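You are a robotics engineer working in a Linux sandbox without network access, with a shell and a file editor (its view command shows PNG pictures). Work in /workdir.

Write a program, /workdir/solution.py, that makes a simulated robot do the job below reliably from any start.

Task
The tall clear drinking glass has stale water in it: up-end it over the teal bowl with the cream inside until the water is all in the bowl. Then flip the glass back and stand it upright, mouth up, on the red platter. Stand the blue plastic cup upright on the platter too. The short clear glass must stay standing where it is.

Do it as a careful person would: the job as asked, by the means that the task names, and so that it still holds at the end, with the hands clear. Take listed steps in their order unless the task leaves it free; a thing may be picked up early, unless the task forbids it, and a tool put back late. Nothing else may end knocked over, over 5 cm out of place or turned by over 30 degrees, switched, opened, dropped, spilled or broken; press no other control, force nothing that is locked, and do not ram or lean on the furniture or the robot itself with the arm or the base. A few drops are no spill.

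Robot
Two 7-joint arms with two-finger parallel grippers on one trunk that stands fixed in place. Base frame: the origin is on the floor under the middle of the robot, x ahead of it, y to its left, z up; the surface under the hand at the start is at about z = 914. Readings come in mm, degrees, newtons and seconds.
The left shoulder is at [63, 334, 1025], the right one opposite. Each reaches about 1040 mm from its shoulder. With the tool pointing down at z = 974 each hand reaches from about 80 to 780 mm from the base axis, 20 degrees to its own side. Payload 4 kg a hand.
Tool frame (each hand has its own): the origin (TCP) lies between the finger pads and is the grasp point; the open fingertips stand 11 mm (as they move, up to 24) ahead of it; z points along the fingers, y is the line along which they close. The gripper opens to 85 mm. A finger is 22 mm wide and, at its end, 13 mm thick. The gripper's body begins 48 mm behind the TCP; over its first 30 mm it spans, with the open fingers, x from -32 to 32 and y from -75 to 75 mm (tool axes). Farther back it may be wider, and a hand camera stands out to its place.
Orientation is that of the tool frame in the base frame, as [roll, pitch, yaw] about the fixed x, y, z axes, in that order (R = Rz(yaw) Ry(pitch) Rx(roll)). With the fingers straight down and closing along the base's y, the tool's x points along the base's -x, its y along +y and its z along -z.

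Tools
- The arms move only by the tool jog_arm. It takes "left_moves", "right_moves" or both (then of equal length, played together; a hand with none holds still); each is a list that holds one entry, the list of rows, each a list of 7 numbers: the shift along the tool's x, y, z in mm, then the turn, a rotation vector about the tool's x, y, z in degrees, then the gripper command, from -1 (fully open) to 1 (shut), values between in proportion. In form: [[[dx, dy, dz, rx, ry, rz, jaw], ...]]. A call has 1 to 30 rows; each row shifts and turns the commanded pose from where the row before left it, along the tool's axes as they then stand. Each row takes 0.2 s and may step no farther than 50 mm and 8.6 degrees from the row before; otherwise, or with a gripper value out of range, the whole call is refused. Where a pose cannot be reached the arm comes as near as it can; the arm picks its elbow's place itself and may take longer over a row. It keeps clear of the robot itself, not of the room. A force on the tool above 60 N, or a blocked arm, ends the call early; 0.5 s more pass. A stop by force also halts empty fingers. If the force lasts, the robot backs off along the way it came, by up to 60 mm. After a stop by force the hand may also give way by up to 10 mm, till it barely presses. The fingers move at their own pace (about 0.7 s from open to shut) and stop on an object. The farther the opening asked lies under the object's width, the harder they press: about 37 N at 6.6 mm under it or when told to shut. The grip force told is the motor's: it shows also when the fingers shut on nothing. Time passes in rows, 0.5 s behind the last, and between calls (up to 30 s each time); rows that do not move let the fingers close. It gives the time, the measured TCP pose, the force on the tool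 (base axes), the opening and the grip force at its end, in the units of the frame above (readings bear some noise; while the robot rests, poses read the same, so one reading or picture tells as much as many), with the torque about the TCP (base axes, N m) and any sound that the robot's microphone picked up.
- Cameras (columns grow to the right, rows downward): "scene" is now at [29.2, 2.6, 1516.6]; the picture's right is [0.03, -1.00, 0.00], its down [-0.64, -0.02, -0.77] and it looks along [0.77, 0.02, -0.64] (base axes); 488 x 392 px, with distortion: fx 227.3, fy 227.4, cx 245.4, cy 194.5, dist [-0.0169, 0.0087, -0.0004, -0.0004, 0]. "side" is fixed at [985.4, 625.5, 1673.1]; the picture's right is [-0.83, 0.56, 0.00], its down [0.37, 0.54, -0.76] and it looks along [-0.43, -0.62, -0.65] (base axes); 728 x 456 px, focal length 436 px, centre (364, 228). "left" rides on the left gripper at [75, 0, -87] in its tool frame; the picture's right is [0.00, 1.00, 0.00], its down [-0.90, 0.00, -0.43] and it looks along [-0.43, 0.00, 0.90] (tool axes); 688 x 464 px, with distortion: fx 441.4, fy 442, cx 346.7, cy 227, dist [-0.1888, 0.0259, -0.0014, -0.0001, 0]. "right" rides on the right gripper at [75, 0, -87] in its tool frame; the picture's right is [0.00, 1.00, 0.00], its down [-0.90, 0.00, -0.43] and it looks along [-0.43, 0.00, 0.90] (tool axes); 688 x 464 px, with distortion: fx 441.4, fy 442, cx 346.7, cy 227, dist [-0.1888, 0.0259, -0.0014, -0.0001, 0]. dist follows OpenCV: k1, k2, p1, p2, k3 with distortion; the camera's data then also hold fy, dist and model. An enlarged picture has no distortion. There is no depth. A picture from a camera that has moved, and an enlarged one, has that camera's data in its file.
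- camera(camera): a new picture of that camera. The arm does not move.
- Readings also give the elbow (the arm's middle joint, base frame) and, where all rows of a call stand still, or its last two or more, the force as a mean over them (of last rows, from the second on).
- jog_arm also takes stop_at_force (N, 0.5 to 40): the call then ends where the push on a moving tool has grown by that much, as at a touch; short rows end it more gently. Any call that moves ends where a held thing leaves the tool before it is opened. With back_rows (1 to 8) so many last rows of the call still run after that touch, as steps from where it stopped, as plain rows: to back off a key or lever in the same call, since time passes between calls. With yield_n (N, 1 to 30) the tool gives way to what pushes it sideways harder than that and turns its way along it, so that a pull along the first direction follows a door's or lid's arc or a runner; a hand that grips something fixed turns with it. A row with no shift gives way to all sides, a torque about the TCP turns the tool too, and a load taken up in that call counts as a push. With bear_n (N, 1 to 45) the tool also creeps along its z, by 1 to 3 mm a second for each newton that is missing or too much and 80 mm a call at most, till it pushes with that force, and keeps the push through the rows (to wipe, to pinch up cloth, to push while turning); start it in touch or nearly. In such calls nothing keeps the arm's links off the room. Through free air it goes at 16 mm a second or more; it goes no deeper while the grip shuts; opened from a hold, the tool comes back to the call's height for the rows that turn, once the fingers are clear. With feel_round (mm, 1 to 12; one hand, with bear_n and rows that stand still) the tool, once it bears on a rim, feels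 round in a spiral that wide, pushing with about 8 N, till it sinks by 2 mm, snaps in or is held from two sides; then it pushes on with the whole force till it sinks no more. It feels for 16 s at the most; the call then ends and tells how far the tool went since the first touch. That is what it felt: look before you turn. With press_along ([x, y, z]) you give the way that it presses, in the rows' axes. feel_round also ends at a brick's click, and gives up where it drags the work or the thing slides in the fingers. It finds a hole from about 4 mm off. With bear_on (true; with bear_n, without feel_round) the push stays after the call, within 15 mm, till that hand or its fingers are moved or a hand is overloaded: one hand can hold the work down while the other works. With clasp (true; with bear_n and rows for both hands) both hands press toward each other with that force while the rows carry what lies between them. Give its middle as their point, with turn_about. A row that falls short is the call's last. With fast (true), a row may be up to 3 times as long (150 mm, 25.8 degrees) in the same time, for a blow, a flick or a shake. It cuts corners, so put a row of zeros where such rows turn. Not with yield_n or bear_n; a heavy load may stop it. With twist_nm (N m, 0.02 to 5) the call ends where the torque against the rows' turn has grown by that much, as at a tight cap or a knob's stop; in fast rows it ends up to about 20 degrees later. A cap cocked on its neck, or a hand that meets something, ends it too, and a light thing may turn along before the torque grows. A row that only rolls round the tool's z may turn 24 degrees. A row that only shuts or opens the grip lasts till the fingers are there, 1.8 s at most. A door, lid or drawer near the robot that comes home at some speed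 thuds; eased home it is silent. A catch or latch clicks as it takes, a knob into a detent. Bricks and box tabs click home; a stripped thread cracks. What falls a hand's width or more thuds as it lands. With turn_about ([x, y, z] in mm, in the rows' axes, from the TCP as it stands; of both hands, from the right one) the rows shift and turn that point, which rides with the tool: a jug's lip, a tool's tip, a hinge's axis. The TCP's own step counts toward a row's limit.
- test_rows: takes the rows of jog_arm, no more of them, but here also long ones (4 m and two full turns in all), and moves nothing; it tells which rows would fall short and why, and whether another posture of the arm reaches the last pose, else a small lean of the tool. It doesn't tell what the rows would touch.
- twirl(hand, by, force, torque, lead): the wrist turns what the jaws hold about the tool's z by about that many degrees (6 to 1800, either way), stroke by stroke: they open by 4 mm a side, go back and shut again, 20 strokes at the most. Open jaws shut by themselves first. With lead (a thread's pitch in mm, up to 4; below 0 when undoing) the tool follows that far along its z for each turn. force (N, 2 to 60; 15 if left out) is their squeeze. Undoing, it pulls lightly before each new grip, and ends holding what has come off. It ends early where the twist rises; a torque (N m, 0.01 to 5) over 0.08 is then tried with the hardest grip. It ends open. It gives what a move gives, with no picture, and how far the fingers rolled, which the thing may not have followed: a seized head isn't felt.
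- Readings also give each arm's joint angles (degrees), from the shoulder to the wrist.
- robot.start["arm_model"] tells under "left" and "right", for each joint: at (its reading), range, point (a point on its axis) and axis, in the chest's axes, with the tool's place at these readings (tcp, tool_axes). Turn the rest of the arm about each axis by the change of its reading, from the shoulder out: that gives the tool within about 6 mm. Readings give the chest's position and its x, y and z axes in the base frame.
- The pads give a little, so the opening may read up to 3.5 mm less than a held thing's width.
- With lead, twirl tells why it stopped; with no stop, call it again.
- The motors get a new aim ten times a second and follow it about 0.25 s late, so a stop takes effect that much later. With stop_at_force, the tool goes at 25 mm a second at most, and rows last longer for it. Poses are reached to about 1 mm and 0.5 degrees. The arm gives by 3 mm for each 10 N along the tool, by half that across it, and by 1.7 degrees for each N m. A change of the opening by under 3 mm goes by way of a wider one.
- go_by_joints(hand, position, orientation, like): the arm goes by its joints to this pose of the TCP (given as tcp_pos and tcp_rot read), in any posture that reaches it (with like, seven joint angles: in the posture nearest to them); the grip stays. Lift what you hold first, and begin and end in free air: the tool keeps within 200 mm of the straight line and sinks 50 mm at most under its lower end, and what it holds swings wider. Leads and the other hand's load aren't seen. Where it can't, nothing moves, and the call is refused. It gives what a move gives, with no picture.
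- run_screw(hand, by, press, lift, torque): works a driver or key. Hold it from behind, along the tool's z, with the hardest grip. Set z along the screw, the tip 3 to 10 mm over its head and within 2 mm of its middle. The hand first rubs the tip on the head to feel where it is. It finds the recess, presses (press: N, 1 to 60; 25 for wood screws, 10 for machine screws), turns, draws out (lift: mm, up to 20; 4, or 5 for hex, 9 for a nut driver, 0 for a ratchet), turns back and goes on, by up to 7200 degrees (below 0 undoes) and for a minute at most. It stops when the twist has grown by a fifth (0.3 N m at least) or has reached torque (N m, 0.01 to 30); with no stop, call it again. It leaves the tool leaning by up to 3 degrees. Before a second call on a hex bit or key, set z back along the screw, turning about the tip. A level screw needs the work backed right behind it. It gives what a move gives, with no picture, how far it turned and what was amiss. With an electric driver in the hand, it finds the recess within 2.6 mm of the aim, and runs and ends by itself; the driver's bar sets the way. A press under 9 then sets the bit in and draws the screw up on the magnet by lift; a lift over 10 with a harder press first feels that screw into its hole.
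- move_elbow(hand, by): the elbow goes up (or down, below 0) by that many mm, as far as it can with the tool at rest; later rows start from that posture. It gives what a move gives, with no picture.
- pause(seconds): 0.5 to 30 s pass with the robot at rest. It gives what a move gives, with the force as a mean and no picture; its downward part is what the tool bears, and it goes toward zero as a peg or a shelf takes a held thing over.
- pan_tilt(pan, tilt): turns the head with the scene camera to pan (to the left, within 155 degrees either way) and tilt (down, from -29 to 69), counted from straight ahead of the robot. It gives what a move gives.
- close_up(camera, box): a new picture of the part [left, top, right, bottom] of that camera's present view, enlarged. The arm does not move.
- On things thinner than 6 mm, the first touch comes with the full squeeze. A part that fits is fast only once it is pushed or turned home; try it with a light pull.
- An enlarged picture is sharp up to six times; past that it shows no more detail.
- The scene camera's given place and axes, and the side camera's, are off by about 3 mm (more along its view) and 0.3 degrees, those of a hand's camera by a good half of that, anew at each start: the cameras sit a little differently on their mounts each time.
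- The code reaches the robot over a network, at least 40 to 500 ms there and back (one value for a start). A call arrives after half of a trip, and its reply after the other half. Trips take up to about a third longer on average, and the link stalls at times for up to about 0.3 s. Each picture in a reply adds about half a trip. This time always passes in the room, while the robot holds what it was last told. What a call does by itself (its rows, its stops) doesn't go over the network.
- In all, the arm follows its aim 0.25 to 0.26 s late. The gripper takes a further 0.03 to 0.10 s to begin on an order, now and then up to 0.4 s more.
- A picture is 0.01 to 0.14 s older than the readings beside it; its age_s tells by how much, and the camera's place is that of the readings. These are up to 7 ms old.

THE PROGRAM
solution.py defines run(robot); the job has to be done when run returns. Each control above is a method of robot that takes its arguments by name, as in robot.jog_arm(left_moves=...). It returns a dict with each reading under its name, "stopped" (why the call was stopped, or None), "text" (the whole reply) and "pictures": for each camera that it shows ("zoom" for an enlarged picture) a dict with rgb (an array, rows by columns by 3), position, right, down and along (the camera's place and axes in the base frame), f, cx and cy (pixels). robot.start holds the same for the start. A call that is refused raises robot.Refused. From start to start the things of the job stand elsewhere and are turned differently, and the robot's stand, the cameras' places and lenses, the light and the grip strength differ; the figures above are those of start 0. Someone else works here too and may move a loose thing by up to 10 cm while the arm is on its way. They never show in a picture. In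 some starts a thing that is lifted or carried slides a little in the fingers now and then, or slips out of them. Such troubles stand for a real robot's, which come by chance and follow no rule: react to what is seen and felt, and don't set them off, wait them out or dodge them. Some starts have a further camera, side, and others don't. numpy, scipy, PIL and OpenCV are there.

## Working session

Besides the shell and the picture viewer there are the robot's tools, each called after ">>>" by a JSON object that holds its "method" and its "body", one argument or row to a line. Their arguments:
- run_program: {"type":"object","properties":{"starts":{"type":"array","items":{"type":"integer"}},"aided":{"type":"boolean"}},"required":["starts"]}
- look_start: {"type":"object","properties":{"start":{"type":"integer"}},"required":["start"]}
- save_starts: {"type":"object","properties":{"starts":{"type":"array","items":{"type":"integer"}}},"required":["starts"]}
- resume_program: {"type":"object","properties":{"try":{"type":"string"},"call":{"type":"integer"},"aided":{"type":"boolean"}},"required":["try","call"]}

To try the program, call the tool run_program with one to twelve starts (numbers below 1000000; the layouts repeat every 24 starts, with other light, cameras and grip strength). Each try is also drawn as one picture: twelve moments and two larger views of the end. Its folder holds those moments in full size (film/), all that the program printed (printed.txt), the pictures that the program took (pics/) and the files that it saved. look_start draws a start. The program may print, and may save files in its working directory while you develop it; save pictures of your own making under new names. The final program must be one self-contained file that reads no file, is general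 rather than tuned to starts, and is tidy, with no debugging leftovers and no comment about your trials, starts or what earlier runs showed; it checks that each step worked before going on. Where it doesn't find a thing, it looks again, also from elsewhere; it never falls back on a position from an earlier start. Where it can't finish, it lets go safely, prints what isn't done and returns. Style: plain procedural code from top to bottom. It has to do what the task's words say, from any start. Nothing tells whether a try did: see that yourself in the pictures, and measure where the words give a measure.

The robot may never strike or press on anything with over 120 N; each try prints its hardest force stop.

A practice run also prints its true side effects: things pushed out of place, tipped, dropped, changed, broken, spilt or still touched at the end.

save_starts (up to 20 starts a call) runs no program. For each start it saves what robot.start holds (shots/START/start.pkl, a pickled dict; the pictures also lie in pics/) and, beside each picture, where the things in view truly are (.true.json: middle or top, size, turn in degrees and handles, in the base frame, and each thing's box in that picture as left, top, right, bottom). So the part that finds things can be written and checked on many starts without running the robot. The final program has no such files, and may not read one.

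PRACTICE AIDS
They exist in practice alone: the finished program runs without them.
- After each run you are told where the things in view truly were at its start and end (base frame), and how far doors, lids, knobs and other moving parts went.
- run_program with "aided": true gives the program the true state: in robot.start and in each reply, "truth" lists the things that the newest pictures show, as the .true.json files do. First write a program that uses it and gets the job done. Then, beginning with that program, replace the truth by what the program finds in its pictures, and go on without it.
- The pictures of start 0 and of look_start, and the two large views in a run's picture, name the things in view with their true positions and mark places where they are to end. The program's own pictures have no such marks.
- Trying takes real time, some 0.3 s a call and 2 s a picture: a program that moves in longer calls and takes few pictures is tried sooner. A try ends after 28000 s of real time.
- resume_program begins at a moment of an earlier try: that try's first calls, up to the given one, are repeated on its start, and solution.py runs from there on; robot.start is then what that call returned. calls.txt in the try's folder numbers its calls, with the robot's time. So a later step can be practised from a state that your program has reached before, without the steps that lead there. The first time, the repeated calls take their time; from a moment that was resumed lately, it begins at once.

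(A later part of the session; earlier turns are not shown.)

```bash
cd /workdir; cat dev/log.py dev/c_aided.py dev/base.py dev/util.py dev/t_plan.py; nproc; free -g
```

```text
np.set_printoptions(precision=1, suppress=True, linewidth=220)
NAMES={'water glass':'glass','plastic cup':'cup','short glass':'short glass','soup bowl':'bowl','red platter':'platter'}
def log(job, hand, tag=''):
    r=job['now']
    import sys
    f=sys._getframe(2); who=f'{f.f_code.co_name}:{sys._getframe(1).f_code.co_name}'
    print(f"{r['t']:6.1f} {who} {hand[0]} {pose_now(job,hand)} q{joints_now(job,hand).round().astype(int)} F{np.array(r[hand+'_contact_force'])} o{r[hand+'_opening']} g{r[hand+'_grip_force']} {r['stopped'] or ''}",
      *[l for l in r['text'].split('\n') if not l.startswith(('t:','left_','right_','chest','head')) and 'joints allow' not in l and not l.startswith('stopped')])
    for t in r.get('truth',[]):
        if t['name'] not in NAMES: continue
        n=NAMES.get(t['name'],t['name']); old=job.setdefault('tr',{}).get(n)
        if n==job['held']:
            p,R=tool(job,hand); print('        held',n,'in tool',R.T@(t['centre']-p),'tilt',t['tilt'],{k:v for k,v in t.items() if k not in('name','centre','size','yaw','tilt','foot_top_z')} or '')
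        elif old and (np.linalg.norm(np.array(old['centre'])-t['centre'])>2.5 or abs(old.get('tilt',0)-t.get('tilt',0))>2): print('        MOVED',n,old['centre'],'->',t['centre'],'tilt',t.get('tilt'),'yaw',old.get('yaw'),t.get('yaw'))
        job['tr'][n]=t

import pickle
def project(pic, pts):
    d=np.asarray(pts,float)-np.asarray(pic['position'])
    z=d@np.asarray(pic['along']); x=d@np.asarray(pic['right'])/z; y=d@np.asarray(pic['down'])/z
    k1,k2,p1,p2,k3=pic.get('dist',np.zeros(5))
    r2=x*x+y*y; g=1+k1*r2+k2*r2**2+k3*r2**3
    return np.stack([pic['cx']+pic['f']*(x*g+2*p1*x*y+p2*(r2+2*x*x)), pic['cy']+pic.get('fy',pic['f'])*(y*g+p1*(r2+2*y*y)+2*p2*x*y)],-1)
def look(job):
    for t in job['now']['truth']:
        if t['name'] in NAMES and NAMES[t['name']]!=job['held']:
            job['things'][NAMES[t['name']]]={'at':np.array([*t['centre'][:2],t['foot_top_z'][0]],float),'turn':t['yaw'],'tilt':t['tilt']}
META=[]
def keep(job,tag,cam,r,key):
    pic=r['pictures'][key]
    META.append(dict(tag=tag,cam=cam,zoom=key=='zoom',now={k:v for k,v in job['now'].items() if k not in('pictures','text','arm_model')},truth={**job.get('tr',{}),**{NAMES[t['name']]:t for t in r.get('truth',[]) if t['name'] in NAMES}},held=job['held']))
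    pickle.dump((META,job['robot'].start['arm_model']),open('meta.pkl','wb'))
    return pic
def snap(job,tag,*cams,zoom=()):
    for c in cams:
        if c=='scene':
            pic=job['robot'].start['pictures']['scene']; zs=[([610,-20,950],330)]
        else:
            pic=keep(job,tag,c,job['robot'].camera(camera=c),c); zs=[(job['things'][n]['at']+[0,0,50],120) for n in zoom]
        for centre,half in zs:
            u=project(pic,centre); s=half*pic['f']/((np.asarray(centre)-pic['position'])@pic['along']); H,W=pic['rgb'].shape[:2]
            box=[int(max(0,u[0]-s)),int(max(0,u[1]-s)),int(min(W,u[0]+s)),int(min(H,u[1]+s))]
            if box[2]-box[0]>20 and box[3]-box[1]>20: keep(job,tag,c,job['robot'].close_up(camera=c,box=box),'zoom')

def pick(job,name):
    hand='right'
    for attempt in range(4):
        look(job)
        if job['things'][name]['tilt']>20: raise Unfinished('fell')
        at=job['things'][name]['at']
        plan=plan_grip(job,hand,name)
        if plan is None: raise Unfinished('no grip')
        grip,posture=plan; print('plan',name,grip,posture)
        hover,near,grip=way_in(grip)
        if pose_now(job,hand)[2]<GATE_HEIGHT-10: jog(job,hand,gate_over(pose_now(job,hand)))
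        swing(job,hand,gate_over(hover),posture); look(job)
        if np.linalg.norm(job['things'][name]['at']-at)>3: continue
        jog(job,hand,hover); look(job); snap(job,'hover '+name,hand,'left','scene')
        if np.linalg.norm(job['things'][name]['at']-at)>3: continue
        jog(job,hand,near); look(job); snap(job,'near '+name,hand)
        if np.linalg.norm(job['things'][name]['at']-at)>3: jog(job,hand,hover); continue
        jog(job,hand,grip,step=12); look(job)
        if np.linalg.norm(job['things'][name]['at']-at)>3: jog(job,hand,[near,hover]); continue
        job['held']=name
        set_jaw(job,hand,SHUT)
        jog(job,hand,at_height(grip,carry_height(job,name)),step=20)
        job['now']=job['robot'].pause(seconds=1); log(job,hand); snap(job,'held '+name,hand)
        if job['now'][hand+'_opening']>40: return hand,grip[4]
        job['held']=None; set_jaw(job,hand,OPEN)
    raise Unfinished('pick')

def place(job,hand,name,pitch):
    look(job)
    path,sc=plan_set_down(job,hand,joints_now(job,hand),pose_now(job,hand),name,pitch); print('set down',path[2],sc)
    if jog(job,hand,path[:2]): raise Unfinished('stop')
    look(job); snap(job,'over platter '+name,hand,'left','scene')
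    path,sc=plan_set_down(job,hand,joints_now(job,hand),pose_now(job,hand),name,pitch); print('set down',path[2],sc)
    if jog(job,hand,[*path[:2],shifted(path[2],up=20)]): raise Unfinished('stop')
    jog(job,hand,shifted(path[2],up=-10),step=3,stop_at_force=4)
    set_jaw(job,hand,OPEN); job['held']=None
    jog(job,hand,path[3],step=12); snap(job,'left '+name,hand)
    jog(job,hand,path[4]); look(job); snap(job,'above '+name,hand,'left')

def run(robot):
    job={'robot':robot,'now':robot.start,'things':{},'held':None,'poured':False,'aim':{h:np.zeros(6) for h in SIDE},'jaw':{h:OPEN for h in SIDE}}
    look(job)
    try:
        for h in SIDE: swing(job,h,WATCH_POSE[h],WATCH_POSTURE[h])
        look(job); snap(job,'survey','scene','left','right',zoom=('glass','short glass'))
        hand,pitch=pick(job,'glass')
        look(job)
        path,sc=plan_pour(job,hand,joints_now(job,hand),pose_now(job,hand),pitch)
        if jog(job,hand,path[0]): raise Unfinished('stop')
        look(job); snap(job,'over bowl','left','scene')
        path,sc=plan_pour(job,hand,joints_now(job,hand),pose_now(job,hand),pitch); print('pour',sc,path[-1])
        if jog(job,hand,path[:4]): raise Unfinished('stop')
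        if jog(job,hand,path[4:8],turn=2): raise Unfinished('stop')
        if jog(job,hand,path[8:]): raise Unfinished('stop')
        job['now']=robot.pause(seconds=2); log(job,hand); snap(job,'upended','right')
        job['poured']=True
        if jog(job,hand,path[-2::-1],turn=6.5): raise Unfinished('stop')
        job['now']=job['robot'].pause(seconds=1); log(job,hand); snap(job,'emptied',hand)
        place(job,hand,'glass',pitch)
        hand,pitch=pick(job,'cup')
        place(job,hand,'cup',pitch)
        jog(job,hand,gate_over(pose_now(job,hand)))
        swing(job,hand,WATCH_POSE[hand],WATCH_POSTURE[hand]); snap(job,'end','right','left','scene')
        print('DONE')
    except (Unfinished,robot.Refused) as e:
        print('UNFINISHED',repr(e))
        job['now']=job['robot'].pause(seconds=1); job['held']=None; log(job,'right'); snap(job,'failed','right','left','scene'); print([(t['name'],t['centre'],t['tilt']) for t in job['now']['truth'] if t['name'] in NAMES])
import time, pickle
import numpy as np, cv2
from scipy.spatial.transform import Rotation as Rot
np.set_printoptions(precision=1, suppress=True, linewidth=200)

def pose(r, hand):
    return np.array(r[hand+'_tcp_pos'],float), Rot.from_euler('xyz', r[hand+'_tcp_rot'], degrees=True).as_matrix()
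def frame(heading, pitch, roll=0):
    h,p=np.radians([heading,pitch])
    z=np.array([np.cos(h)*np.cos(p),np.sin(h)*np.cos(p),-np.sin(p)])
    x=np.array([np.cos(h)*np.sin(p),np.sin(h)*np.sin(p),np.cos(p)])
    return np.column_stack([x,np.cross(z,x),z])@Rot.from_euler('z',roll,degrees=True).as_matrix()
def euler(R): return Rot.from_matrix(R).as_euler('xyz',degrees=True).tolist()
def project(pic, pts):
    d=np.asarray(pts,float)-np.asarray(pic['position'])
    z=d@np.asarray(pic['along']); x=d@np.asarray(pic['right'])/z; y=d@np.asarray(pic['down'])/z
    k1,k2,p1,p2,k3=pic.get('dist',np.zeros(5))
    r2=x*x+y*y; g=1+k1*r2+k2*r2**2+k3*r2**3
    return np.stack([pic['cx']+pic['f']*(x*g+2*p1*x*y+p2*(r2+2*x*x)), pic['cy']+pic.get('fy',pic['f'])*(y*g+p1*(r2+2*y*y)+2*p2*x*y)],-1)
def rays(pic, uv):
    K=np.array([[pic['f'],0,pic['cx']],[0,pic.get('fy',pic['f']),pic['cy']],[0,0,1.]])
    n=cv2.undistortPointsIter(np.asarray(uv,float).reshape(-1,1,2),K,np.asarray(pic.get('dist',np.zeros(5)),float),None,None,(3,30,1e-6)).reshape(-1,2)
    return n[:,:1]*np.asarray(pic['right'])+n[:,1:]*np.asarray(pic['down'])+np.asarray(pic['along'])
def on_plane(pic, uv, z):
    d=rays(pic,uv); o=np.asarray(pic['position'])
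    return o+d*((z-o[2])/d[:,2:])
def rows_to(p0,R0,p1,R1,jaw,step=40,turn=8):
    w=Rot.from_matrix(R0.T@R1).as_rotvec(degrees=True)
    n=int(max(1,np.ceil(np.linalg.norm(p1-p0)/step),np.ceil(np.linalg.norm(w)/turn)))
    rows=[];R=R0
    for i in range(n):
        rows.append([*(R.T@(p1-p0)/n),*(w/n),jaw]); R=R@Rot.from_rotvec(w/n,degrees=True).as_matrix()
    return [[float(v) for v in r] for r in rows]
def zoom(robot,cam,pic,centre,half):
    c=project(pic,centre); s=half*pic['f']/((np.asarray(centre)-pic['position'])@pic['along'])
    H,W=pic['rgb'].shape[:2]
    return robot.close_up(camera=cam,box=[int(max(0,c[0]-s)),int(max(0,c[1]-s)),int(min(W,c[0]+s)),int(min(H,c[1]+s))])
import json,sys
sys.path.insert(0,'/workdir')
from mont import mont
def load(f):
    p=json.load(open(f+'.json')); p={k:(np.array(v) if isinstance(v,list) else v) for k,v in p.items()}
    p['rgb']=cv2.imread(f+'.png')[...,::-1].copy(); return p
import pickle,json,glob,time,sys
exec(open('/workdir/dev/a_head.py').read()); exec(open('/workdir/dev/b_motion.py').read()); exec(open('/workdir/dev/log.py').read())
class R: pass
for i in range(24):
    s=pickle.load(open(f'/workdir/shots/{i}/start.pkl','rb')); r=R(); r.start=s
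    job={'robot':r,'now':dict(s),'things':{},'held':None,'poured':False}
    job['now']['right_joint angles']=WATCH_POSTURE['right']
    for f in glob.glob(f'/workdir/shots/{i}/pics/*.true.json'):
        for t in json.load(open(f))['things']:
            if t['name'] in NAMES: job['things'][NAMES[t['name']]]={'at':np.array([*t['centre'][:2],914.]),'turn':t['yaw']}
    t0=time.time(); hand='right'; out=f'{i:2d}'
    for name in ('glass','cup'):
        p=plan_grip(job,hand,name)
        if p is None: out+=' NONE '+name; break
        g,q=p; st=at_height(g,carry_height(job,name)); pp=between(np.vstack([gate_over(way_in(g)[0]),way_in(g),st])[None],4); q2,sp=follow(job,hand,q,pp); gap=clearance(job,hand,pp,name).min(1)
        out+=f' | {name} h{g[3]:.0f} p{g[4]:.0f} q{q.round().astype(int)} sp{sp[0]:.0f} gap{gap[0]:.0f}'
        if name=='glass':
            path,sc=plan_pour(job,hand,q2[0],st,g[4]); out+=f' pour h{path[0,3]:.0f} r{path[-1,5]:.0f} p{path[-1,4]:.0f} z{path[5,2]:.0f},{path[-1,2]:.0f} s{sc:.0f}'
            q2,_=follow(job,hand,q2,between(np.array([[st,path[0]]]),8)); st=path[0]
        path,sc=plan_set_down(job,hand,q2[0],st,name,g[4]); spot=shifted(path[2],back=-4)
        out+=f" set h{path[1,3]:.0f} {(spot[:2]-job['things']['platter']['at'][:2]).round()} s{sc:.0f}"
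        job['things'][name]['at']=np.array([*spot[:2],PLATTER_FLOOR])
    print(out,f'{time.time()-t0:.1f}s')
2
               total        used        free      shared  buff/cache   available
Mem:               3           0           3           0           0           3
Swap:              0           0           0
```

```bash
cd /workdir/runs; ls 007_start2; for s in 2 5 10 3 11 9 7; do echo "=== $s"; grep -nE "MOVED|force on|blocked|hardest|out of reach|heard|UNFIN|DONE|plan |set down|pour " 007_start$s/printed.txt | cut -c1-330; done
```

```text
calls.txt
film
film.png
meta.pkl
pics
printed.txt
solution.py
=== 2
3:plan glass [ 452.5 -103.  1000.    82.5   24.     0. ] [-39.1  13.1 -24.8 103.7 116.1 -85.5 -64.4]
4:  29.8 pick:swing r [ 463.  -291.  1382.6   10.    -3.6  -51.7] q[  1 -31   4 125  59 -14  -6] F[-8.3  4.   2.3] o85.8 g1.6 stopped (right hand): the force on the tool passed its limit at 97 N (the readings are from after the stop); the commanded pose is now the measured one stops so far: 1, the hardest at 97 N
5:  34.8 pick:jog r [ 438.  -161.5 1088.9   83.9   24.     1.7] q[112 -32 113 115 135 -58 -66] F[-0.2  0.  -0.1] o85.0 g0.0  stops so far: 1, the hardest at 97 N
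6:  38.0 pick:jog r [ 445.3 -156.3 1024.5   82.8   24.2    0.3] q[118 -41 117 120 136 -47 -58] F[-0.6  0.6  0.9] o85.0 g0.1  stops so far: 1, the hardest at 97 N
7:  40.7 pick:jog r [ 452.3 -102.3  999.6   82.3   24.2   -0.2] q[126 -45 116 123 130 -35 -53] F[ 0.3  0.3 -0.4] o85.0 g0.1  stops so far: 1, the hardest at 97 N
8:  42.5 pick:set_jaw r [ 452.4 -102.7  999.6   82.2   23.7   -0.3] q[126 -46 116 123 130 -35 -53] F[-1.  -0.5  3.2] o64.4 g32.0  stops so far: 1, the hardest at 97 N
10:  45.1 pick:jog r [ 452.9 -101.8 1120.9   82.3   24.2   -0.1] q[118 -28 109 113 130 -53 -71] F[ 0.3 -0.5 -3.5] o64.4 g31.9  stops so far: 1, the hardest at 97 N
12:  46.9 run:pick r [ 452.9 -101.7 1120.6   82.3   24.2   -0. ] q[118 -28 109 113 130 -53 -70] F[ 0.2 -0.1 -2.5] o64.4 g31.9  stops so far: 1, the hardest at 97 N
14:  54.1 run:jog r [ 591.9 -215.5 1118.6   -7.2   24.3    0.1] q[ 53   6  25 123 -76 -32  55] F[ 0.4  0.1 -2.6] o64.4 g32.1  stops so far: 1, the hardest at 97 N
16:pour 87.08363101434773 [ 603.9 -185.3 1106.2  -30.    -8.   178. ]
17:  61.0 run:jog r [ 633.7 -136.7 1070.3  -30.3   23.7   62.1] q[  66   34   31   96 -114  -51    2] F[-0.1  0.8 -2.7] o64.4 g31.9  stops so far: 1, the hardest at 97 N
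19:  65.0 run:jog r [ 633.2 -146.8 1066.4  -29.8   24.2   91.8] q[  68   34   36   99 -116  -47  -27] F[-0.6  0.8 -2.8] o64.4 g31.3  stops so far: 1, the hardest at 97 N
21:  69.0 run:jog r [ 623.4 -162.9 1063.1  -30.1   17.6  119.6] q[  75   38   45  105 -108  -44  -68] F[-0.4 -0.4 -2.6] o64.4 g31.8  stops so far: 1, the hardest at 97 N
23:  72.8 run:jog r [ 603.8 -186.  1106.2  -29.9   -8.1  178.3] q[  85   56   61  116  -88  -48 -160] F[ 0.  -0.2 -2.4] o64.4 g31.6  stops so far: 1, the hardest at 97 N
25:  75.6 <module>:run r [ 604.  -186.4 1106.1  -30.    -8.1  178.3] q[  85   56   61  116  -88  -48 -160] F[-0.4  0.1 -2.3] o64.4 g31.1  stops so far: 1, the hardest at 97 N
27:  80.4 run:jog r [ 634.2 -142.6 1063.4  -30.1   23.9   84.1] q[  66   34   32   98 -114  -49  -21] F[-0.3  0.2 -2.1] o64.4 g31.3  stops so far: 1, the hardest at 97 N
29:  84.4 run:jog r [ 610.9 -152.4 1119.8  -30.    24.2    0. ] q[  60   25   21   97 -111  -59   68] F[-0.3 -0.4 -2.5] o64.4 g31.0  stops so far: 1, the hardest at 97 N
31:  86.2 <module>:run r [ 610.9 -152.1 1119.9  -30.    24.2   -0. ] q[  60   25   21   97 -111  -59   68] F[-0.2  0.6 -1.6] o64.4 g30.9  stops so far: 1, the hardest at 97 N
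33:set down [ 815.3  170.9 1006.     0.    24.     0. ] 146.5748779098731
34:  91.5 place:jog r [ 815.9  170.  1119.3    0.    23.9    0. ] q[  47   63    0   22 -125  -54  117] F[ 0.  -0.2 -1.7] o64.4 g31.3  stops so far: 1, the hardest at 97 N
36:set down [ 815.3  170.9 1006.     0.    24.     0. ] 148.20279395965497
37:  95.2 place:jog r [ 815.   171.9 1028.6   -0.    23.9   -0. ] q[  49   64    7   36 -121  -44  101] F[-0.4  0.5 -2.2] o64.4 g32.0  stops so far: 1, the hardest at 97 N
39:  98.3 place:jog r [ 815.8  170.2 1005.7   -0.    23.9   -0.1] q[  49   65    8   38 -119  -43   97] F[ 0.4  0.5 -0.8] o64.4 g31.7 stopped in row 11 (right hand): the force on the tool changed by as much as was asked; the commanded pose now lies on the row's line, as far along as the tool got stops so far: 1, the hardest at 9
41: 100.1 place:set_jaw r [ 815.8  170.2 1005.7   -0.    23.9   -0. ] q[  49   65    8   38 -119  -43   97] F[0.1 0.5 0.3] o85.1 g0.0  stops so far: 1, the hardest at 97 N
43: 102.3 place:jog r [ 762.2  171.9 1030.7   -0.    23.8   -0. ] q[  54   57   10   51 -115  -43   90] F[-0.8 -0.3 -0.2] o85.1 g0.0  stops so far: 1, the hardest at 97 N
44: 104.6 place:jog r [ 759.1  169.5 1100.2   -0.    24.3   -0.1] q[  52   54    6   45 -121  -48  101] F[ 0.4  0.6 -0.5] o85.1 g0.1  stops so far: 1, the hardest at 97 N
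45:plan cup [519.3 -14.5 990.  -22.5  35.    0. ] [  91.4   25.7   29.3   86.6 -120.   -77.1   74.3]
46: 109.7 pick:jog r [ 759.3  169.6 1193.6    0.1   20.2    0.3] q[  52   52    3   35 -120  -54  109] F[0.4 0.5 0.2] o85.1 g0.1  stops so far: 1, the hardest at 97 N
47: 113.0 pick:swing r [ 472.     4.7 1194.5  -22.3   20.2    0. ] q[  89   25   26   87 -119  -78   74] F[ 0.3 -0.1  0. ] o85.1 g0.1  stops so far: 1, the hardest at 97 N
48: 115.2 pick:jog r [ 473.2    5.5 1084.2  -22.9   34.6   -0.3] q[  82   27   22   91 -130  -68   73] F[ 0.3  0.1 -1. ] o85.1 g0.0  stops so far: 1, the hardest at 97 N
49: 118.4 pick:jog r [ 475.1    3.2 1023.5  -22.5   34.9    0.2] q[  82   31   22   96 -128  -61   65] F[-0.1 -0.1  1.1] o85.1 g0.1  stops so far: 1, the hardest at 97 N
50: 121.0 pick:jog r [519.9 -14.3 989.5 -22.3  35.4  -0.1] q[  76   35   23   98 -125  -53   64] F[-0.3 -0.2  0.6] o85.1 g0.1  stops so far: 1, the hardest at 97 N
51: 122.6 pick:set_jaw r [519.7 -14.3 990.4 -22.2  35.3   0.1] q[  76   34   23   98 -125  -53   64] F[ 0.8 -0.1 -0.9] o70.8 g31.3  stops so far: 1, the hardest at 97 N
53: 125.0 pick:jog r [ 518.6  -15.1 1095.1  -22.5   35.     0.4] q[  76   26   21   89 -129  -64   77] F[-0.1  0.4 -0.7] o70.8 g31.5  stops so far: 1, the hardest at 97 N
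55: 126.9 run:pick r [ 518.5  -15.  1094.6  -22.5   35.     0.3] q[  76   26   22   90 -129  -64   77] F[ 0.1  0.1 -0.3] o70.8 g31.2  stops so far: 1, the hardest at 97 N
57:set down [734.7  93.1 996.    0.   35.    0. ] 142.87441529730103
58: 130.8 place:jog r [ 734.8   93.8 1093.7   -0.1   34.9   -0.3] q[  50   43   11   58 -138  -44  114] F[ 0.4  0.1 -0.7] o70.8 g31.6  stops so far: 1, the hardest at 97 N
60:set down [734.7  93.1 996.    0.   35.    0. ] 143.99451821741377
61: 134.4 place:jog r [ 735.3   94.4 1016.     0.1   35.3    0.1] q[  52   47   15   66 -134  -35  103] F[-1.  -0.1 -0.3] o70.8 g31.6  stops so far: 1, the hardest at 97 N
63: 137.5 place:jog r [734.5  93.  996.4   0.3  34.8   0.3] q[  53   48   17   68 -131  -33   99] F[-0.2 -0.2  1.9] o70.8 g31.0 stopped in row 11 (right hand): the force on the tool changed by as much as was asked; the commanded pose now lies on the row's line, as far along as the tool got stops so far: 1, the hardest at 97 N
65: 139.1 place:set_jaw r [734.6  93.3 996.2  -0.   34.8  -0.1] q[  53   48   17   68 -131  -33   99] F[0.7 0.2 0.5] o85.1 g0.1  stops so far: 1, the hardest at 97 N
67: 141.3 place:jog r [ 687.9   92.8 1029.    -0.    34.8   -0.1] q[  58   42   17   74 -129  -36   96] F[-0.1  0.6 -0.6] o85.1 g0.0  stops so far: 1, the hardest at 97 N
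68: 143.6 place:jog r [ 683.9   92.2 1092.1    0.2   35.4    0.3] q[  55   38   13   68 -134  -43  106] F[-0.2 -0.5  0.6] o85.1 g0.1  stops so far: 1, the hardest at 97 N
69: 146.8 run:jog r [ 682.8   94.1 1193.5   -0.    19.8   -0.2] q[  65   35   24   71 -119  -41   93] F[ 0.5  0.  -0.2] o85.1 g0.0  stops so far: 1, the hardest at 97 N
70: 155.1 run:swing r [ 335.1 -320.1 1205.2   38.1   19.7   -0.1] q[ 56 -66  33 129  19  40  13] F[-0.3 -0.4  0.1] o85.1 g0.0  stops so far: 1, the hardest at 97 N
71:DONE
=== 5
3:plan glass [ 452.5 -103.  1000.    82.5   24.     0. ] [-39.2  13.2 -24.9 103.7 116.2 -85.5 -64.4]
4:  28.0 pick:swing r [ 464.6 -289.9 1380.7   10.1   -3.2  -52. ] q[  2 -31   4 125  58 -14  -4] F[-3.3  5.3  4.1] o85.7 g0.9 stopped (right hand): the force on the tool passed its limit at 80 N (the readings are from after the stop); the commanded pose is now the measured one stops so far: 1, the hardest at 80 N
5:  33.1 pick:jog r [ 440.3 -160.1 1092.4   83.6   23.8    1.5] q[112 -33 111 115 136 -57 -67] F[-0.2 -0.5 -0.3] o85.1 g0.1  stops so far: 1, the hardest at 80 N
6:  35.7 pick:jog r [ 446.1 -155.4 1023.4   82.3   23.8    0. ] q[117 -42 116 120 137 -45 -58] F[ 0.   0.  -0.2] o85.1 g0.0  stops so far: 1, the hardest at 80 N
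7:  38.0 pick:jog r [ 452.2 -103.2 1000.2   82.3   23.9    0. ] q[126 -46 115 123 132 -34 -55] F[-0.5  0.3  0.1] o85.1 g0.2  stops so far: 1, the hardest at 80 N
8:  39.7 pick:set_jaw r [ 452.4 -103.4 1000.4   82.7   24.1    0. ] q[126 -46 115 122 132 -35 -55] F[-0.8 -0.7  1.9] o64.7 g37.5  stops so far: 1, the hardest at 80 N
10:  42.0 pick:jog r [ 451.8 -102.1 1119.9   82.5   24.2   -0.3] q[118 -29 108 113 131 -52 -71] F[-0.6  0.8 -3.1] o64.7 g37.4  stops so far: 1, the hardest at 80 N
12:  43.7 run:pick r [ 451.7 -102.1 1119.6   82.6   24.2   -0.2] q[118 -29 108 113 131 -52 -71] F[-0.3  0.2 -2.5] o64.7 g37.7  stops so far: 1, the hardest at 80 N
14:  50.6 run:jog r [ 630.4 -271.3 1119.9  -15.3   23.8    0.3] q[ 84  25  82 119 -58  -7  27] F[-0.5 -0.2 -3. ] o64.7 g37.5  stops so far: 1, the hardest at 80 N
16:pour 88.54805221589055 [ 647.  -230.5 1106.2   52.5   -8.  -178. ]
17:  59.5 run:jog r [ 693.  -263.9 1069.3   52.7   23.9  -61.6] q[-25  34  -9  92 105 -58  -1] F[ 0.3 -0.2 -2.9] o64.7 g37.6  stops so far: 1, the hardest at 80 N
19:  63.4 run:jog r [ 689.5 -255.  1053.2   52.6   24.1  -91.4] q[-26  35 -12  94 104 -55  32] F[ 0.2 -0.5 -3. ] o64.7 g37.3  stops so far: 1, the hardest at 80 N
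21:  67.3 run:jog r [ 673.7 -243.1 1063.3   52.5   17.8 -120.2] q[-30  35 -17 100  96 -56  70] F[ 0.5  0.3 -2. ] o64.7 g37.2  stops so far: 1, the hardest at 80 N
23:  71.0 run:jog r [ 646.5 -231.1 1106.6   52.6   -8.2 -178.1] q[-37  45 -25 110  77 -74 156] F[ 0.2 -0.3 -1.4] o64.7 g36.9  stops so far: 1, the hardest at 80 N
25:  73.7 <module>:run r [ 646.5 -231.1 1106.6   52.6   -8.1 -178.1] q[-37  45 -25 110  77 -74 156] F[-0.2 -0.3 -2.5] o64.7 g37.5  stops so far: 1, the hardest at 80 N
27:  78.1 run:jog r [ 691.3 -256.1 1053.9   52.4   23.7  -84. ] q[-26  35 -13  94 104 -55  25] F[ 0.4  0.8 -2.9] o64.7 g37.3  stops so far: 1, the hardest at 80 N
29:  82.0 run:jog r [ 666.7 -256.7 1120.1   52.6   23.8   -0.1] q[-23  27  -5  93 105 -62 -68] F[ 0.8 -0.4 -1.9] o64.7 g37.5  stops so far: 1, the hardest at 80 N
31:  83.7 <module>:run r [ 666.9 -256.6 1119.5   52.6   23.8   -0.1] q[-23  27  -5  93 105 -62 -68] F[ 0.3  0.7 -2.1] o64.7 g37.2  stops so far: 1, the hardest at 80 N
33:set down [ 728.3  215.5 1006.    60.    24.     0. ] 147.54392211957355
34:  90.2 place:jog r [ 729.8  213.7 1120.4   60.    23.9    0.4] q[  29   46   -1   58  115  -30 -105] F[ 0.   0.  -1.9] o64.7 g36.9  stops so far: 1, the hardest at 80 N
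36:set down [ 728.3  215.5 1006.    60.    24.     0. ] 147.91407121929348
37:  93.8 place:jog r [ 727.3  216.9 1026.    59.7   24.2   -0.3] q[ 23  52 -15  65 104 -20 -81] F[ 0.1  0.7 -1.1] o64.7 g37.1  stops so far: 1, the hardest at 80 N
39:  96.8 place:jog r [ 729.   216.2 1006.5   59.9   23.8   -0. ] q[ 21  54 -20  66 101 -18 -74] F[0.7 0.5 0.4] o64.7 g37.3 stopped in row 12 (right hand): the force on the tool changed by as much as was asked; the commanded pose now lies on the row's line, as far along as the tool got stops so far: 1, the hardest at 80 N
41:  98.3 place:set_jaw r [ 729.   216.2 1006.5   59.8   23.8   -0.1] q[ 20  54 -20  66 101 -18 -74] F[ 0.4 -0.7 -0.4] o85.2 g0.1  stops so far: 1, the hardest at 80 N
43: 101.1 place:jog r [ 701.9  169.  1029.3   60.4   24.     0.4] q[ 14  48 -24  77  95 -18 -67] F[ 0.   0.1 -0.8] o85.2 g0.2  stops so far: 1, the hardest at 80 N
44: 103.0 place:jog r [ 699.7  167.6 1099.2   59.8   24.3   -0.3] q[ 20  41 -13  73 109 -24 -89] F[ 0.1  0.7 -0.1] o85.2 g0.0  stops so far: 1, the hardest at 80 N
45:plan cup [616.  -44.5 990.   60.   35.    0. ] [-24.7  16.3 -29.5 100.4 104.5 -48.5 -74.6]
46: 107.5 pick:jog r [ 699.6  167.1 1195.7   60.    19.9    0.2] q[  22   36   -8   66  114  -30 -101] F[-0.3 -0.2  0.4] o85.2 g0.0  stops so far: 1, the hardest at 80 N
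47: 110.3 pick:swing r [ 590.6  -88.1 1194.1   60.    20.2    0.1] q[-23  16 -27 100 104 -49 -75] F[-0.3  0.3 -0.6] o85.2 g0.1  stops so far: 1, the hardest at 80 N
48: 112.4 pick:jog r [ 591.5  -88.5 1084.6   60.    34.9   -0.3] q[-14  21 -22 101 119 -40 -82] F[-1.  -0.5  0.3] o85.2 g0.0  stops so far: 1, the hardest at 80 N
49: 114.9 pick:jog r [ 591.3  -85.6 1023.1   59.9   35.    -0.1] q[-16  27 -28 107 110 -33 -68] F[-0.3  0.  -0.2] o85.2 g0.1  stops so far: 1, the hardest at 80 N
50: 117.3 pick:jog r [616.6 -44.3 989.7  59.9  35.   -0.1] q[-11  34 -29 104 106 -26 -64] F[ 0.5  0.  -0.2] o85.2 g0.1  stops so far: 1, the hardest at 80 N
51: 119.0 pick:set_jaw r [616.8 -44.2 991.3  59.9  35.    0.1] q[-11  34 -29 104 106 -26 -65] F[ 0.4 -0.5  1.1] o70.3 g37.6  stops so far: 1, the hardest at 80 N
53: 121.3 pick:jog r [ 615.5  -44.6 1094.4   60.1   35.2    0.3] q[ -5  23 -19  95 122 -38 -91] F[ 0.   0.5 -0.4] o70.3 g37.3  stops so far: 1, the hardest at 80 N
55: 122.9 run:pick r [ 615.5  -44.6 1094.1   60.1   35.2    0.3] q[ -5  23 -19  95 122 -38 -91] F[0.3 0.3 0.7] o70.3 g37.5  stops so far: 1, the hardest at 80 N
57:set down [757.7 113.6 996.   60.   35.    0. ] 143.9955247345298
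58: 127.5 place:jog r [ 757.1  113.1 1096.5   60.    35.    -0.1] q[  19   46   -6   52  139  -43 -120] F[-0.3 -0.2 -0.7] o70.3 g37.1  stops so far: 1, the hardest at 80 N
60:set down [757.7 113.6 996.   60.   35.    0. ] 143.99779227842208
61: 130.8 place:jog r [ 758.2  113.5 1015.    60.2   34.6    0.2] q[  16   50  -13   61  134  -33 -109] F[0.3 0.9 0. ] o70.3 g37.3  stops so far: 1, the hardest at 80 N
63: 133.7 place:jog r [758.4 113.8 997.1  59.9  35.   -0.2] q[  16   51  -13   62  133  -31 -106] F[-0.4 -0.3  1. ] o70.3 g37.8 stopped in row 11 (right hand): the force on the tool changed by as much as was asked; the commanded pose now lies on the row's line, as far along as the tool got stops so far: 1, the hardest at 80 N
65: 135.1 place:set_jaw r [758.4 113.8 997.1  59.9  35.   -0.2] q[  16   51  -13   62  133  -31 -106] F[-0.7  0.2  0.3] o84.8 g0.1  stops so far: 1, the hardest at 80 N
67: 137.2 place:jog r [ 733.4   73.1 1029.7   59.9   34.9   -0.2] q[  11   44  -14   70  131  -32 -103] F[ 0.7 -0.3  0.5] o84.8 g0.1  stops so far: 1, the hardest at 80 N
68: 139.2 place:jog r [ 732.3   68.9 1090.8   60.3   35.1    0.4] q[  13   41  -10   64  135  -40 -112] F[ 0.8 -0.3 -0.3] o84.8 g0.2  stops so far: 1, the hardest at 80 N
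69: 142.5 run:jog r [ 733.4   70.  1193.4   60.    20.2    0. ] q[  4  37 -22  67 122 -35 -99] F[ 0.8 -0.1  0.1] o84.8 g0.0  stops so far: 1, the hardest at 80 N
70: 149.9 run:swing r [ 335.1 -319.9 1205.3   37.8   20.1   -0.3] q[ 56 -65  32 129  19  40  12] F[ 0.1 -0.5  0.1] o84.8 g0.0  stops so far: 1, the hardest at 80 N
71:DONE
=== 10
3:plan glass [ 452.5 -103.  1000.    82.5   24.     0. ] [-39.2  13.2 -24.9 103.7 116.2 -85.5 -64.4]
4:  28.7 pick:swing r [ 465.9 -290.  1377.5   10.3   -2.1  -51.7] q[  4 -30   5 124  63 -12  -8] F[-3.4  1.   0.3] o85.6 g1.7 stopped (right hand): the force on the tool passed its limit at 85 N (the readings are from after the stop); the commanded pose is now the measured one stops so far: 1, the hardest at 85 N
< truncated lines 105-161 >
...3   60.    20.1    0.1] q[163 -62  87  71  60  32   4] F[0.6 1.2 0.1] o84.6 g0.0  stops so far: 1, the hardest at 68 N
48:  92.2 pick:swing r [ 671.1   31.6 1256.8   57.1   19.3    3.4] q[153 -55  78  80  62  35  -9] F[-1.2 -0.6 -1.2] o84.6 g0.1 stopped (right hand): the arm was blocked (forearm on something outside); the commanded pose is now the measured one the right forearm leant on something, up to 57 N hardest press of base, trunk or arm s
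49:  95.2 pick:jog r [ 546.4   38.9 1147.    15.3   37.9    1.2] q[175 -34  94  96  87  70 -85] F[0.3 0.3 0.1] o84.6 g0.0  right hand out of reach, approached as far as the arm can: row 11 (row 11: joint 1 at its end (1 is at the shoulder); short by 4.0 mm and 1.0 degrees) the right forearm leant on something, up to 8 N hardest 
50:  96.4 pick:jog r [ 546.9   39.  1146.3   15.1   37.8    1.6] q[176 -35  94  97  88  70 -86] F[-1.   0.4  0.4] o84.6 g0.0  right hand out of reach, approached as far as the arm can: row 1 (row 1: joint 1 at its end (1 is at the shoulder); short by 8.0 mm and 1.0 degrees) hardest press of base, trunk or arm so far: 54 N stops 
51:  97.3 pick:jog r [ 546.9   37.9 1145.7   15.1   37.8    1.6] q[175 -35  94  97  88  70 -86] F[0.3 0.6 0. ] o84.6 g0.1  right hand out of reach, approached as far as the arm can: row 1 (row 1: joint 1 at its end (1 is at the shoulder); short by 4.0 mm and 0.0 degrees) hardest press of base, trunk or arm so far: 54 N stops so 
52:  99.1 pick:set_jaw r [ 547.2   37.9 1144.9   15.3   38.2    1.9] q[175 -35  94  96  87  70 -86] F[-0.5 -0.3  1.4] o0.0 g34.4  hardest press of base, trunk or arm so far: 54 N stops so far: 2, the hardest at 68 N
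54:  99.9 pick:jog r [ 547.2   37.  1145.8   14.6   38.2    1.8] q[176 -35  94  96  87  71 -86] F[-0.2  0.8  0.1] o0.0 g33.6  right hand out of reach, approached as far as the arm can: row 1 (row 1: joint 1 at its end (1 is at the shoulder); short by 5.0 mm and 2.0 degrees) hardest press of base, trunk or arm so far: 54 N stops 
56: 101.5 run:pick r [ 547.1   37.1 1145.8   14.8   38.2    1.9] q[176 -35  94  96  87  71 -86] F[ 0.4  0.  -0.2] o0.0 g33.7  hardest press of base, trunk or arm so far: 54 N stops so far: 2, the hardest at 68 N
58: 103.6 pick:set_jaw r [ 547.1   37.1 1145.8   14.8   38.2    1.9] q[176 -35  94  96  87  71 -86] F[-0.2  0.9 -0.7] o85.0 g0.1  hardest press of base, trunk or arm so far: 54 N stops so far: 2, the hardest at 68 N
59:plan cup [521.   39.5 990.   -7.5  48.    0. ] [  60.5   20.9  -16.3   92.2   79.1   78.7 -109.8]
60: 107.3 pick:jog r [ 547.4   37.  1193.4   14.7   19.9    0.3] q[ 175  -29   97  108  106   68 -103] F[ 0.3  0.3 -0.5] o85.0 g0.1  hardest press of base, trunk or arm so far: 54 N stops so far: 2, the hardest at 68 N
61: 113.2 pick:swing r [ 480.4   44.9 1194.3   -7.6   20.     0.1] q[  61   21  -16   92   79   79 -110] F[-0.4  0.   0.6] o85.0 g0.1  hardest press of base, trunk or arm so far: 54 N stops so far: 2, the hardest at 68 N
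62: 115.4 pick:jog r [ 479.6   45.2 1083.8   -7.6   48.    -0.3] q[ 48  24 -20  86  53  68 -93] F[ 0.6  0.  -0.3] o85.0 g0.0  hardest press of base, trunk or arm so far: 54 N stops so far: 2, the hardest at 68 N
63: 117.4 pick:jog r [ 482.2   44.  1034.1   -7.2   48.     0.3] q[  49   26  -19   92   57   62 -100] F[-0.1 -0.4  0.3] o85.0 g0.0  hardest press of base, trunk or arm so far: 54 N stops so far: 2, the hardest at 68 N
64: 119.5 pick:jog r [520.9  39.1 989.9  -7.5  48.1   0.1] q[  46   31  -16   93   60   56 -102] F[ 0.1  0.  -0.4] o85.0 g0.0  hardest press of base, trunk or arm so far: 54 N stops so far: 2, the hardest at 68 N
65: 121.1 pick:set_jaw r [521.   40.  990.1  -7.5  48.1   0.1] q[  46   31  -16   93   60   56 -102] F[-0.5 -1.   0.1] o70.7 g41.7  hardest press of base, trunk or arm so far: 54 N stops so far: 2, the hardest at 68 N
67: 123.3 pick:jog r [ 521.1   39.6 1095.2   -7.3   48.1    0.2] q[ 45  25 -19  81  52  66 -87] F[0.  0.3 0. ] o70.7 g41.3  hardest press of base, trunk or arm so far: 54 N stops so far: 2, the hardest at 68 N
69: 124.9 run:pick r [ 521.    39.6 1094.7   -7.5   48.1    0.1] q[ 45  25 -19  81  52  66 -87] F[-0.2  0.5 -1.1] o70.7 g41.3  hardest press of base, trunk or arm so far: 54 N stops so far: 2, the hardest at 68 N
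71:set down [671.  175.5 996.   15.   48.    0. ] 126.99349388833546
72: 128.3 place:jog r [ 670.8  175.5 1095.3   14.6   47.8   -0.6] q[ 39  47 -26  44  50  62 -49] F[ 0.   0.  -0.2] o69.5 g37.3  hardest press of base, trunk or arm so far: 54 N stops so far: 2, the hardest at 68 N
74:set down [671.  175.5 996.   15.   48.    0. ] 128.09379028438678
75: 130.7 place:jog r [ 671.2  175.9 1015.4   15.1   48.1    0.2] q[ 37  49 -25  56  54  52 -59] F[ 0.3 -0.1 -0.8] o69.5 g37.4  hardest press of base, trunk or arm so far: 54 N stops so far: 2, the hardest at 68 N
77: 133.8 place:jog r [670.8 175.2 992.8  15.   47.8   0.2] q[ 38  49 -23  59  56  48 -62] F[ 0.2 -0.3  0.2] o69.5 g37.3 stopped in row 12 (right hand): the force on the tool changed by as much as was asked; the commanded pose now lies on the row's line, as far along as the tool got hardest press of base, trunk or arm so far: 54
79: 135.1 place:set_jaw r [670.8 175.3 992.7  14.5  47.9  -0.4] q[ 38  50 -23  58  56  49 -62] F[-0.7 -0.1  0.6] o85.3 g0.0  hardest press of base, trunk or arm so far: 54 N stops so far: 2, the hardest at 68 N
81: 137.5 place:jog r [ 633.9  165.5 1039.4   15.7   48.     0.6] q[ 38  43 -24  63  53  51 -62] F[1. 0. 0.] o85.3 g0.2  hardest press of base, trunk or arm so far: 54 N stops so far: 2, the hardest at 68 N
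82: 139.2 place:jog r [ 631.4  164.4 1091.3   14.8   48.2   -0.1] q[ 39  41 -26  56  50  58 -56] F[ 0.2  0.  -0.5] o85.3 g0.0  hardest press of base, trunk or arm so far: 54 N stops so far: 2, the hardest at 68 N
83: 141.8 run:jog r [ 630.6  165.6 1193.2   15.    20.1    0. ] q[ 49  30 -10  76  84  42 -93] F[-0.2  1.2 -0.6] o85.3 g0.1  hardest press of base, trunk or arm so far: 54 N stops so far: 2, the hardest at 68 N
84: 147.9 run:swing r [ 335.2 -320.3 1205.5   38.1   19.9    0.2] q[ 56 -66  33 129  19  40  12] F[ 0.5 -1.2  0.9] o85.3 g0.0  hardest press of base, trunk or arm so far: 54 N stops so far: 2, the hardest at 68 N
85:DONE
=== 11
3:plan glass [ 417. -138. 1000.   90.   24.    0.] [107.7 -62.5  68.4 102.1   0.2  60.   61.2]
8:        MOVED cup [392.0, -17.0, 964.0] -> [451.0, -14.0, 964.0] tilt 0 yaw -101.0 -103.0
11:        MOVED cup [451.0, -14.0, 964.0] -> [463.0, -14.0, 964.0] tilt 0 yaw -103.0 -103.0
18:pour 91.25632118591234 [ 566.1 -230.7 1106.2   67.5   -8.   178. ]
35:set down [ 686.9   65.  1006.    75.    24.     0. ] 139.73142803966778
38:set down [ 686.9   65.  1006.    75.    24.     0. ] 140.06754276422205
41:  75.5 place:jog r [ 687.4   64.8 1005.5   75.1   24.3    0.1] q[159 -70 104  79  17  26  57] F[-0.5  0.9  0.8] o65.0 g34.1 stopped in row 11 (right hand): the force on the tool changed by as much as was asked; the commanded pose now lies on the row's line, as far along as the tool got
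47:plan cup [459.1 -15.  990.   15.   48.    0. ] [ 76.6  -5.3   5.1 122.6 -94.3 -52.   70.4]
49:  88.7 pick:swing r [ 628.5  -14.  1239.8   73.4   20.1   -0.1] q[144 -53  86  78  13  41  44] F[-0.3 -0.1  0.9] o85.2 g0.0 stopped (right hand): the arm was blocked (hand on something outside); the commanded pose is now the measured one the right wrist leant on something, up to 54 N hardest press of base, trunk or arm so far
50:  92.8 pick:jog r [ 418.7  -26.2 1086.    15.2   47.5    0.3] q[ 88   0  31 114  44  40 -70] F[-0.1  0.1  0.3] o85.2 g0.0  the right wrist leant on something, up to 7 N hardest press of base, trunk or arm so far: 51 N stops so far: 1
51:  94.6 pick:jog r [ 421.5  -24.7 1032.5   14.7   48.2   -0.3] q[ 86   6  31 120  49  31 -78] F[0.3 0.4 1.3] o85.2 g0.0  hardest press of base, trunk or arm so far: 51 N stops so far: 1
52:  96.7 pick:jog r [459.8 -15.3 990.9  14.7  48.2  -0.3] q[ 77  14  30 120  52  20 -81] F[-0.9  0.2  0.8] o85.2 g0.0  hardest press of base, trunk or arm so far: 51 N stops so far: 1
53:  98.2 pick:set_jaw r [459.4 -14.4 991.1  15.4  48.    0.4] q[ 78  14  30 120  53  19 -82] F[0.9 0.1 3.8] o71.5 g34.3  hardest press of base, trunk or arm so far: 51 N stops so far: 1
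55: 100.4 pick:jog r [ 459.3  -14.4 1094.2   14.9   48.1   -0.3] q[ 73   5  22 108  36  38 -59] F[-0.6 -0.3 -0.3] o71.5 g35.0  hardest press of base, trunk or arm so far: 51 N stops so far: 1
57: 102.0 run:pick r [ 459.6  -14.2 1093.7   14.9   48.1   -0.3] q[ 73   5  22 108  36  38 -59] F[ 0.2  0.4 -0.5] o71.5 g35.0  hardest press of base, trunk or arm so far: 51 N stops so far: 1
59:set down [594.2 124.1 996.   15.   48.    0. ] 143.99253953500744
60: 105.5 place:jog r [ 594.6  123.8 1093.4   15.1   47.7    0.1] q[ 58  31  15  72  21  44 -44] F[ 0.   0.8 -0.3] o71.5 g34.7  hardest press of base, trunk or arm so far: 51 N stops so far: 1
62:set down [594.2 124.1 996.   15.   48.    0. ] 143.99257072674303
63: 107.8 place:jog r [ 594.4  124.  1017.3   15.    47.9   -0.1] q[ 60  34  18  81  23  32 -50] F[-0.2  0.5 -1.4] o71.5 g35.2  hardest press of base, trunk or arm so far: 51 N stops so far: 1
65: 110.6 place:jog r [593.9 124.6 997.6  14.7  48.3   0.2] q[ 61  36  18  82  23  30 -52] F[-0.7  0.6  1.3] o71.5 g34.2 stopped in row 11 (right hand): the force on the tool changed by as much as was asked; the commanded pose now lies on the row's line, as far along as the tool got hardest press of base, trunk or arm so far: 51
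67: 112.0 place:set_jaw r [593.9 124.6 997.6  14.7  48.3   0.2] q[ 61  36  18  82  23  30 -52] F[-0.2  1.6  1.3] o85.4 g0.1  hardest press of base, trunk or arm so far: 51 N stops so far: 1
69: 114.0 place:jog r [ 556.3  113.8 1038.8   15.1   47.8   -0.3] q[ 65  29  20  86  25  34 -53] F[-0.3 -0.2  0.2] o85.4 g0.0  hardest press of base, trunk or arm so far: 51 N stops so far: 1
70: 115.7 place:jog r [ 554.1  112.9 1090.8   14.7   48.2   -0.1] q[ 64  26  18  79  23  43 -48] F[0.1 0.1 0.4] o85.4 g0.0  hardest press of base, trunk or arm so far: 51 N stops so far: 1
71: 118.1 run:jog r [ 553.7  113.1 1194.    14.9   20.1    0. ] q[ 94  23  49  95  66  24 -94] F[0.7 0.4 0.1] o85.4 g0.1  hardest press of base, trunk or arm so far: 51 N stops so far: 1
72: 124.2 run:swing r [ 334.8 -320.2 1204.8   38.1   19.9    0. ] q[ 56 -66  33 129  20  40  12] F[ 0.4 -0.8 -0.2] o85.4 g0.0  hardest press of base, trunk or arm so far: 51 N stops so far: 1
73:DONE
=== 9
3:plan glass [ 452.5 -103.  1000.    82.5   24.     0. ] [-39.2  13.1 -24.9 103.7 116.2 -85.6 -64.4]
15:plan glass [ 445.5 -105.  1000.    82.5   24.     0. ] [-39.8  12.3 -24.5 104.7 116.1 -86.4 -63.9]
29:pour 91.2511959733616 [ 566.1 -199.9 1106.2   67.5   -8.  -178. ]
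46:set down [ 794.6  170.1 1006.    60.    24.     0. ] 148.42310734493373
49:set down [ 794.6  170.1 1006.    60.    24.     0. ] 148.79809028684136
52: 111.5 place:jog r [ 794.8  171.9 1006.4   60.1   24.2   -0.2] q[ 17  59 -18  54 119 -26 -92] F[0.2 0.3 0.2] o60.5 g28.4 stopped in row 11 (right hand): the force on the tool changed by as much as was asked; the commanded pose now lies on the row's line, as far along as the tool got
58:plan cup [597.2 -29.8 990.   45.   35.    0. ] [-11.6   4.  -24.  113.7  84.6 -30.  -69.6]
70:set down [714.6  91.6 996.   45.   35.    0. ] 143.99173299856034
73:set down [714.6  91.6 996.   45.   35.    0. ] 143.99
76: 148.7 place:jog r [714.3  93.  991.9  44.5  34.6  -0.2] q[  16   42  -19   83  125   -5 -107] F[-0.3 -0.6  0. ] o69.4 g26.5 stopped in row 13 (right hand): the force on the tool changed by as much as was asked; the commanded pose now lies on the row's line, as far along as the tool got
84:DONE
=== 7
3:plan glass [ 452.5 -103.  1000.    82.5   24.     0. ] [119.  -74.3  53.3 105.7  32.3  54.4  27.2]
16:pour 91.2579472487362 [ 634.1 -191.7 1106.2   67.5   -8.   178. ]
33:set down [ 785.4  100.1 1006.    60.    24.     0. ] 127.03437416515332
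36:set down [ 785.4  100.1 1006.    60.    24.     0. ] 127.47720020984794
39:  85.3 place:jog r [ 786.7  100.6 1007.1   59.9   23.8   -0.2] q[169 -71 108  67  38  18  30] F[-0.1  0.2 -0.7] o63.0 g29.5 stopped in row 10 (right hand): the force on the tool changed by as much as was asked; the commanded pose now lies on the row's line, as far along as the tool got
45:plan cup [472.6  64.8 990.   52.5  48.    0. ] [112.7 -18.1  64.9 123.1 -25.1  -5.6  41.6]
57:set down [706.9 140.5 996.    0.   48.    0. ] -884.6274836533183
58: 116.7 place:jog r [ 554.4  105.9 1095.5   41.1   47.9   -0.6] q[175 -44  95  88  74  57 -48] F[-0.4 -0.4 -0.6] o71.3 g34.0  right hand out of reach, approached as far as the arm can: row 5 (row 5: joint 1 at its end (1 is at the shoulder); short by 11.0 mm and 1.0 degrees)
60:set down [706.9 140.5 996.    0.   48.    0. ] -884.0451951238282
61: 118.9 place:jog r [ 555.4  106.  1096.    41.1   47.9   -0.6] q[175 -45  94  88  75  58 -48] F[-0.6 -0.5 -1.1] o71.3 g33.7  right hand out of reach, approached as far as the arm can: row 1 (row 1: joint 1 at its end (1 is at the shoulder); short by 8.0 mm and 1.0 degrees)
63: 121.3 place:jog r [ 564.8  103.2 1093.2   39.6   47.2    0.8] q[175 -48  90  88  81  62 -52] F[-0.2  0.4 -0.4] o71.3 g33.4  right hand out of reach, approached as far as the arm can: row 8 (row 8: joint 1 at its end (1 is at the shoulder); short by 3.0 mm and 1.0 degrees)
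65: 122.8 place:jog r [ 570.6  100.4 1093.6   38.7   46.5    1.5] q[175 -45  96  88  77  56 -53] F[-0.3  0.5  0.1] o71.3 g33.4  right hand out of reach, approached as far as the arm can: row 4 (row 4: joint 1 at its end (1 is at the shoulder); short by 5.0 mm and 1.0 degrees)
67: 124.4 place:jog r [ 575.6   99.4 1091.9   37.8   46.3    2.2] q[175 -46  95  88  79  57 -55] F[-0.7  0.9 -0.9] o71.3 g34.0  right hand out of reach, approached as far as the arm can: row 4 (row 4: joint 1 at its end (1 is at the shoulder); short by 5.0 mm and 1.0 degrees)
71: 126.9 place:jog r [ 575.9   99.7 1091.7   37.8   46.4    2.1] q[175 -48  93  88  81  60 -56] F[-0.4  0.5  0.3] o85.2 g0.0  right hand out of reach, approached as far as the arm can: row 1 (row 1: joint 1 at its end (1 is at the shoulder); short by 4.0 mm and 1.0 degrees) heard: thud, thud, thud
72:        MOVED cup [374.0, 244.0, 63.0] -> [346.0, 1167.0, 41.0] tilt 73 yaw -171.0 -133.0
73: 128.2 place:jog r [ 577.1   99.  1092.9   37.3   46.3    2.2] q[175 -49  90  88  84  62 -56] F[-0.3  0.5 -0.1] o85.2 g0.1  right hand out of reach, approached as far as the arm can: row 1 (row 1: joint 1 at its end (1 is at the shoulder); short by 4.0 mm and 1.0 degrees)
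74:        MOVED cup [346.0, 1167.0, 41.0] -> [787.0, 1182.0, 33.0] tilt 85 yaw -133.0 -39.0
76:        MOVED cup [787.0, 1182.0, 33.0] -> [797.0, 1174.0, 32.0] tilt 86 yaw -39.0 -39.0
78:DONE
```

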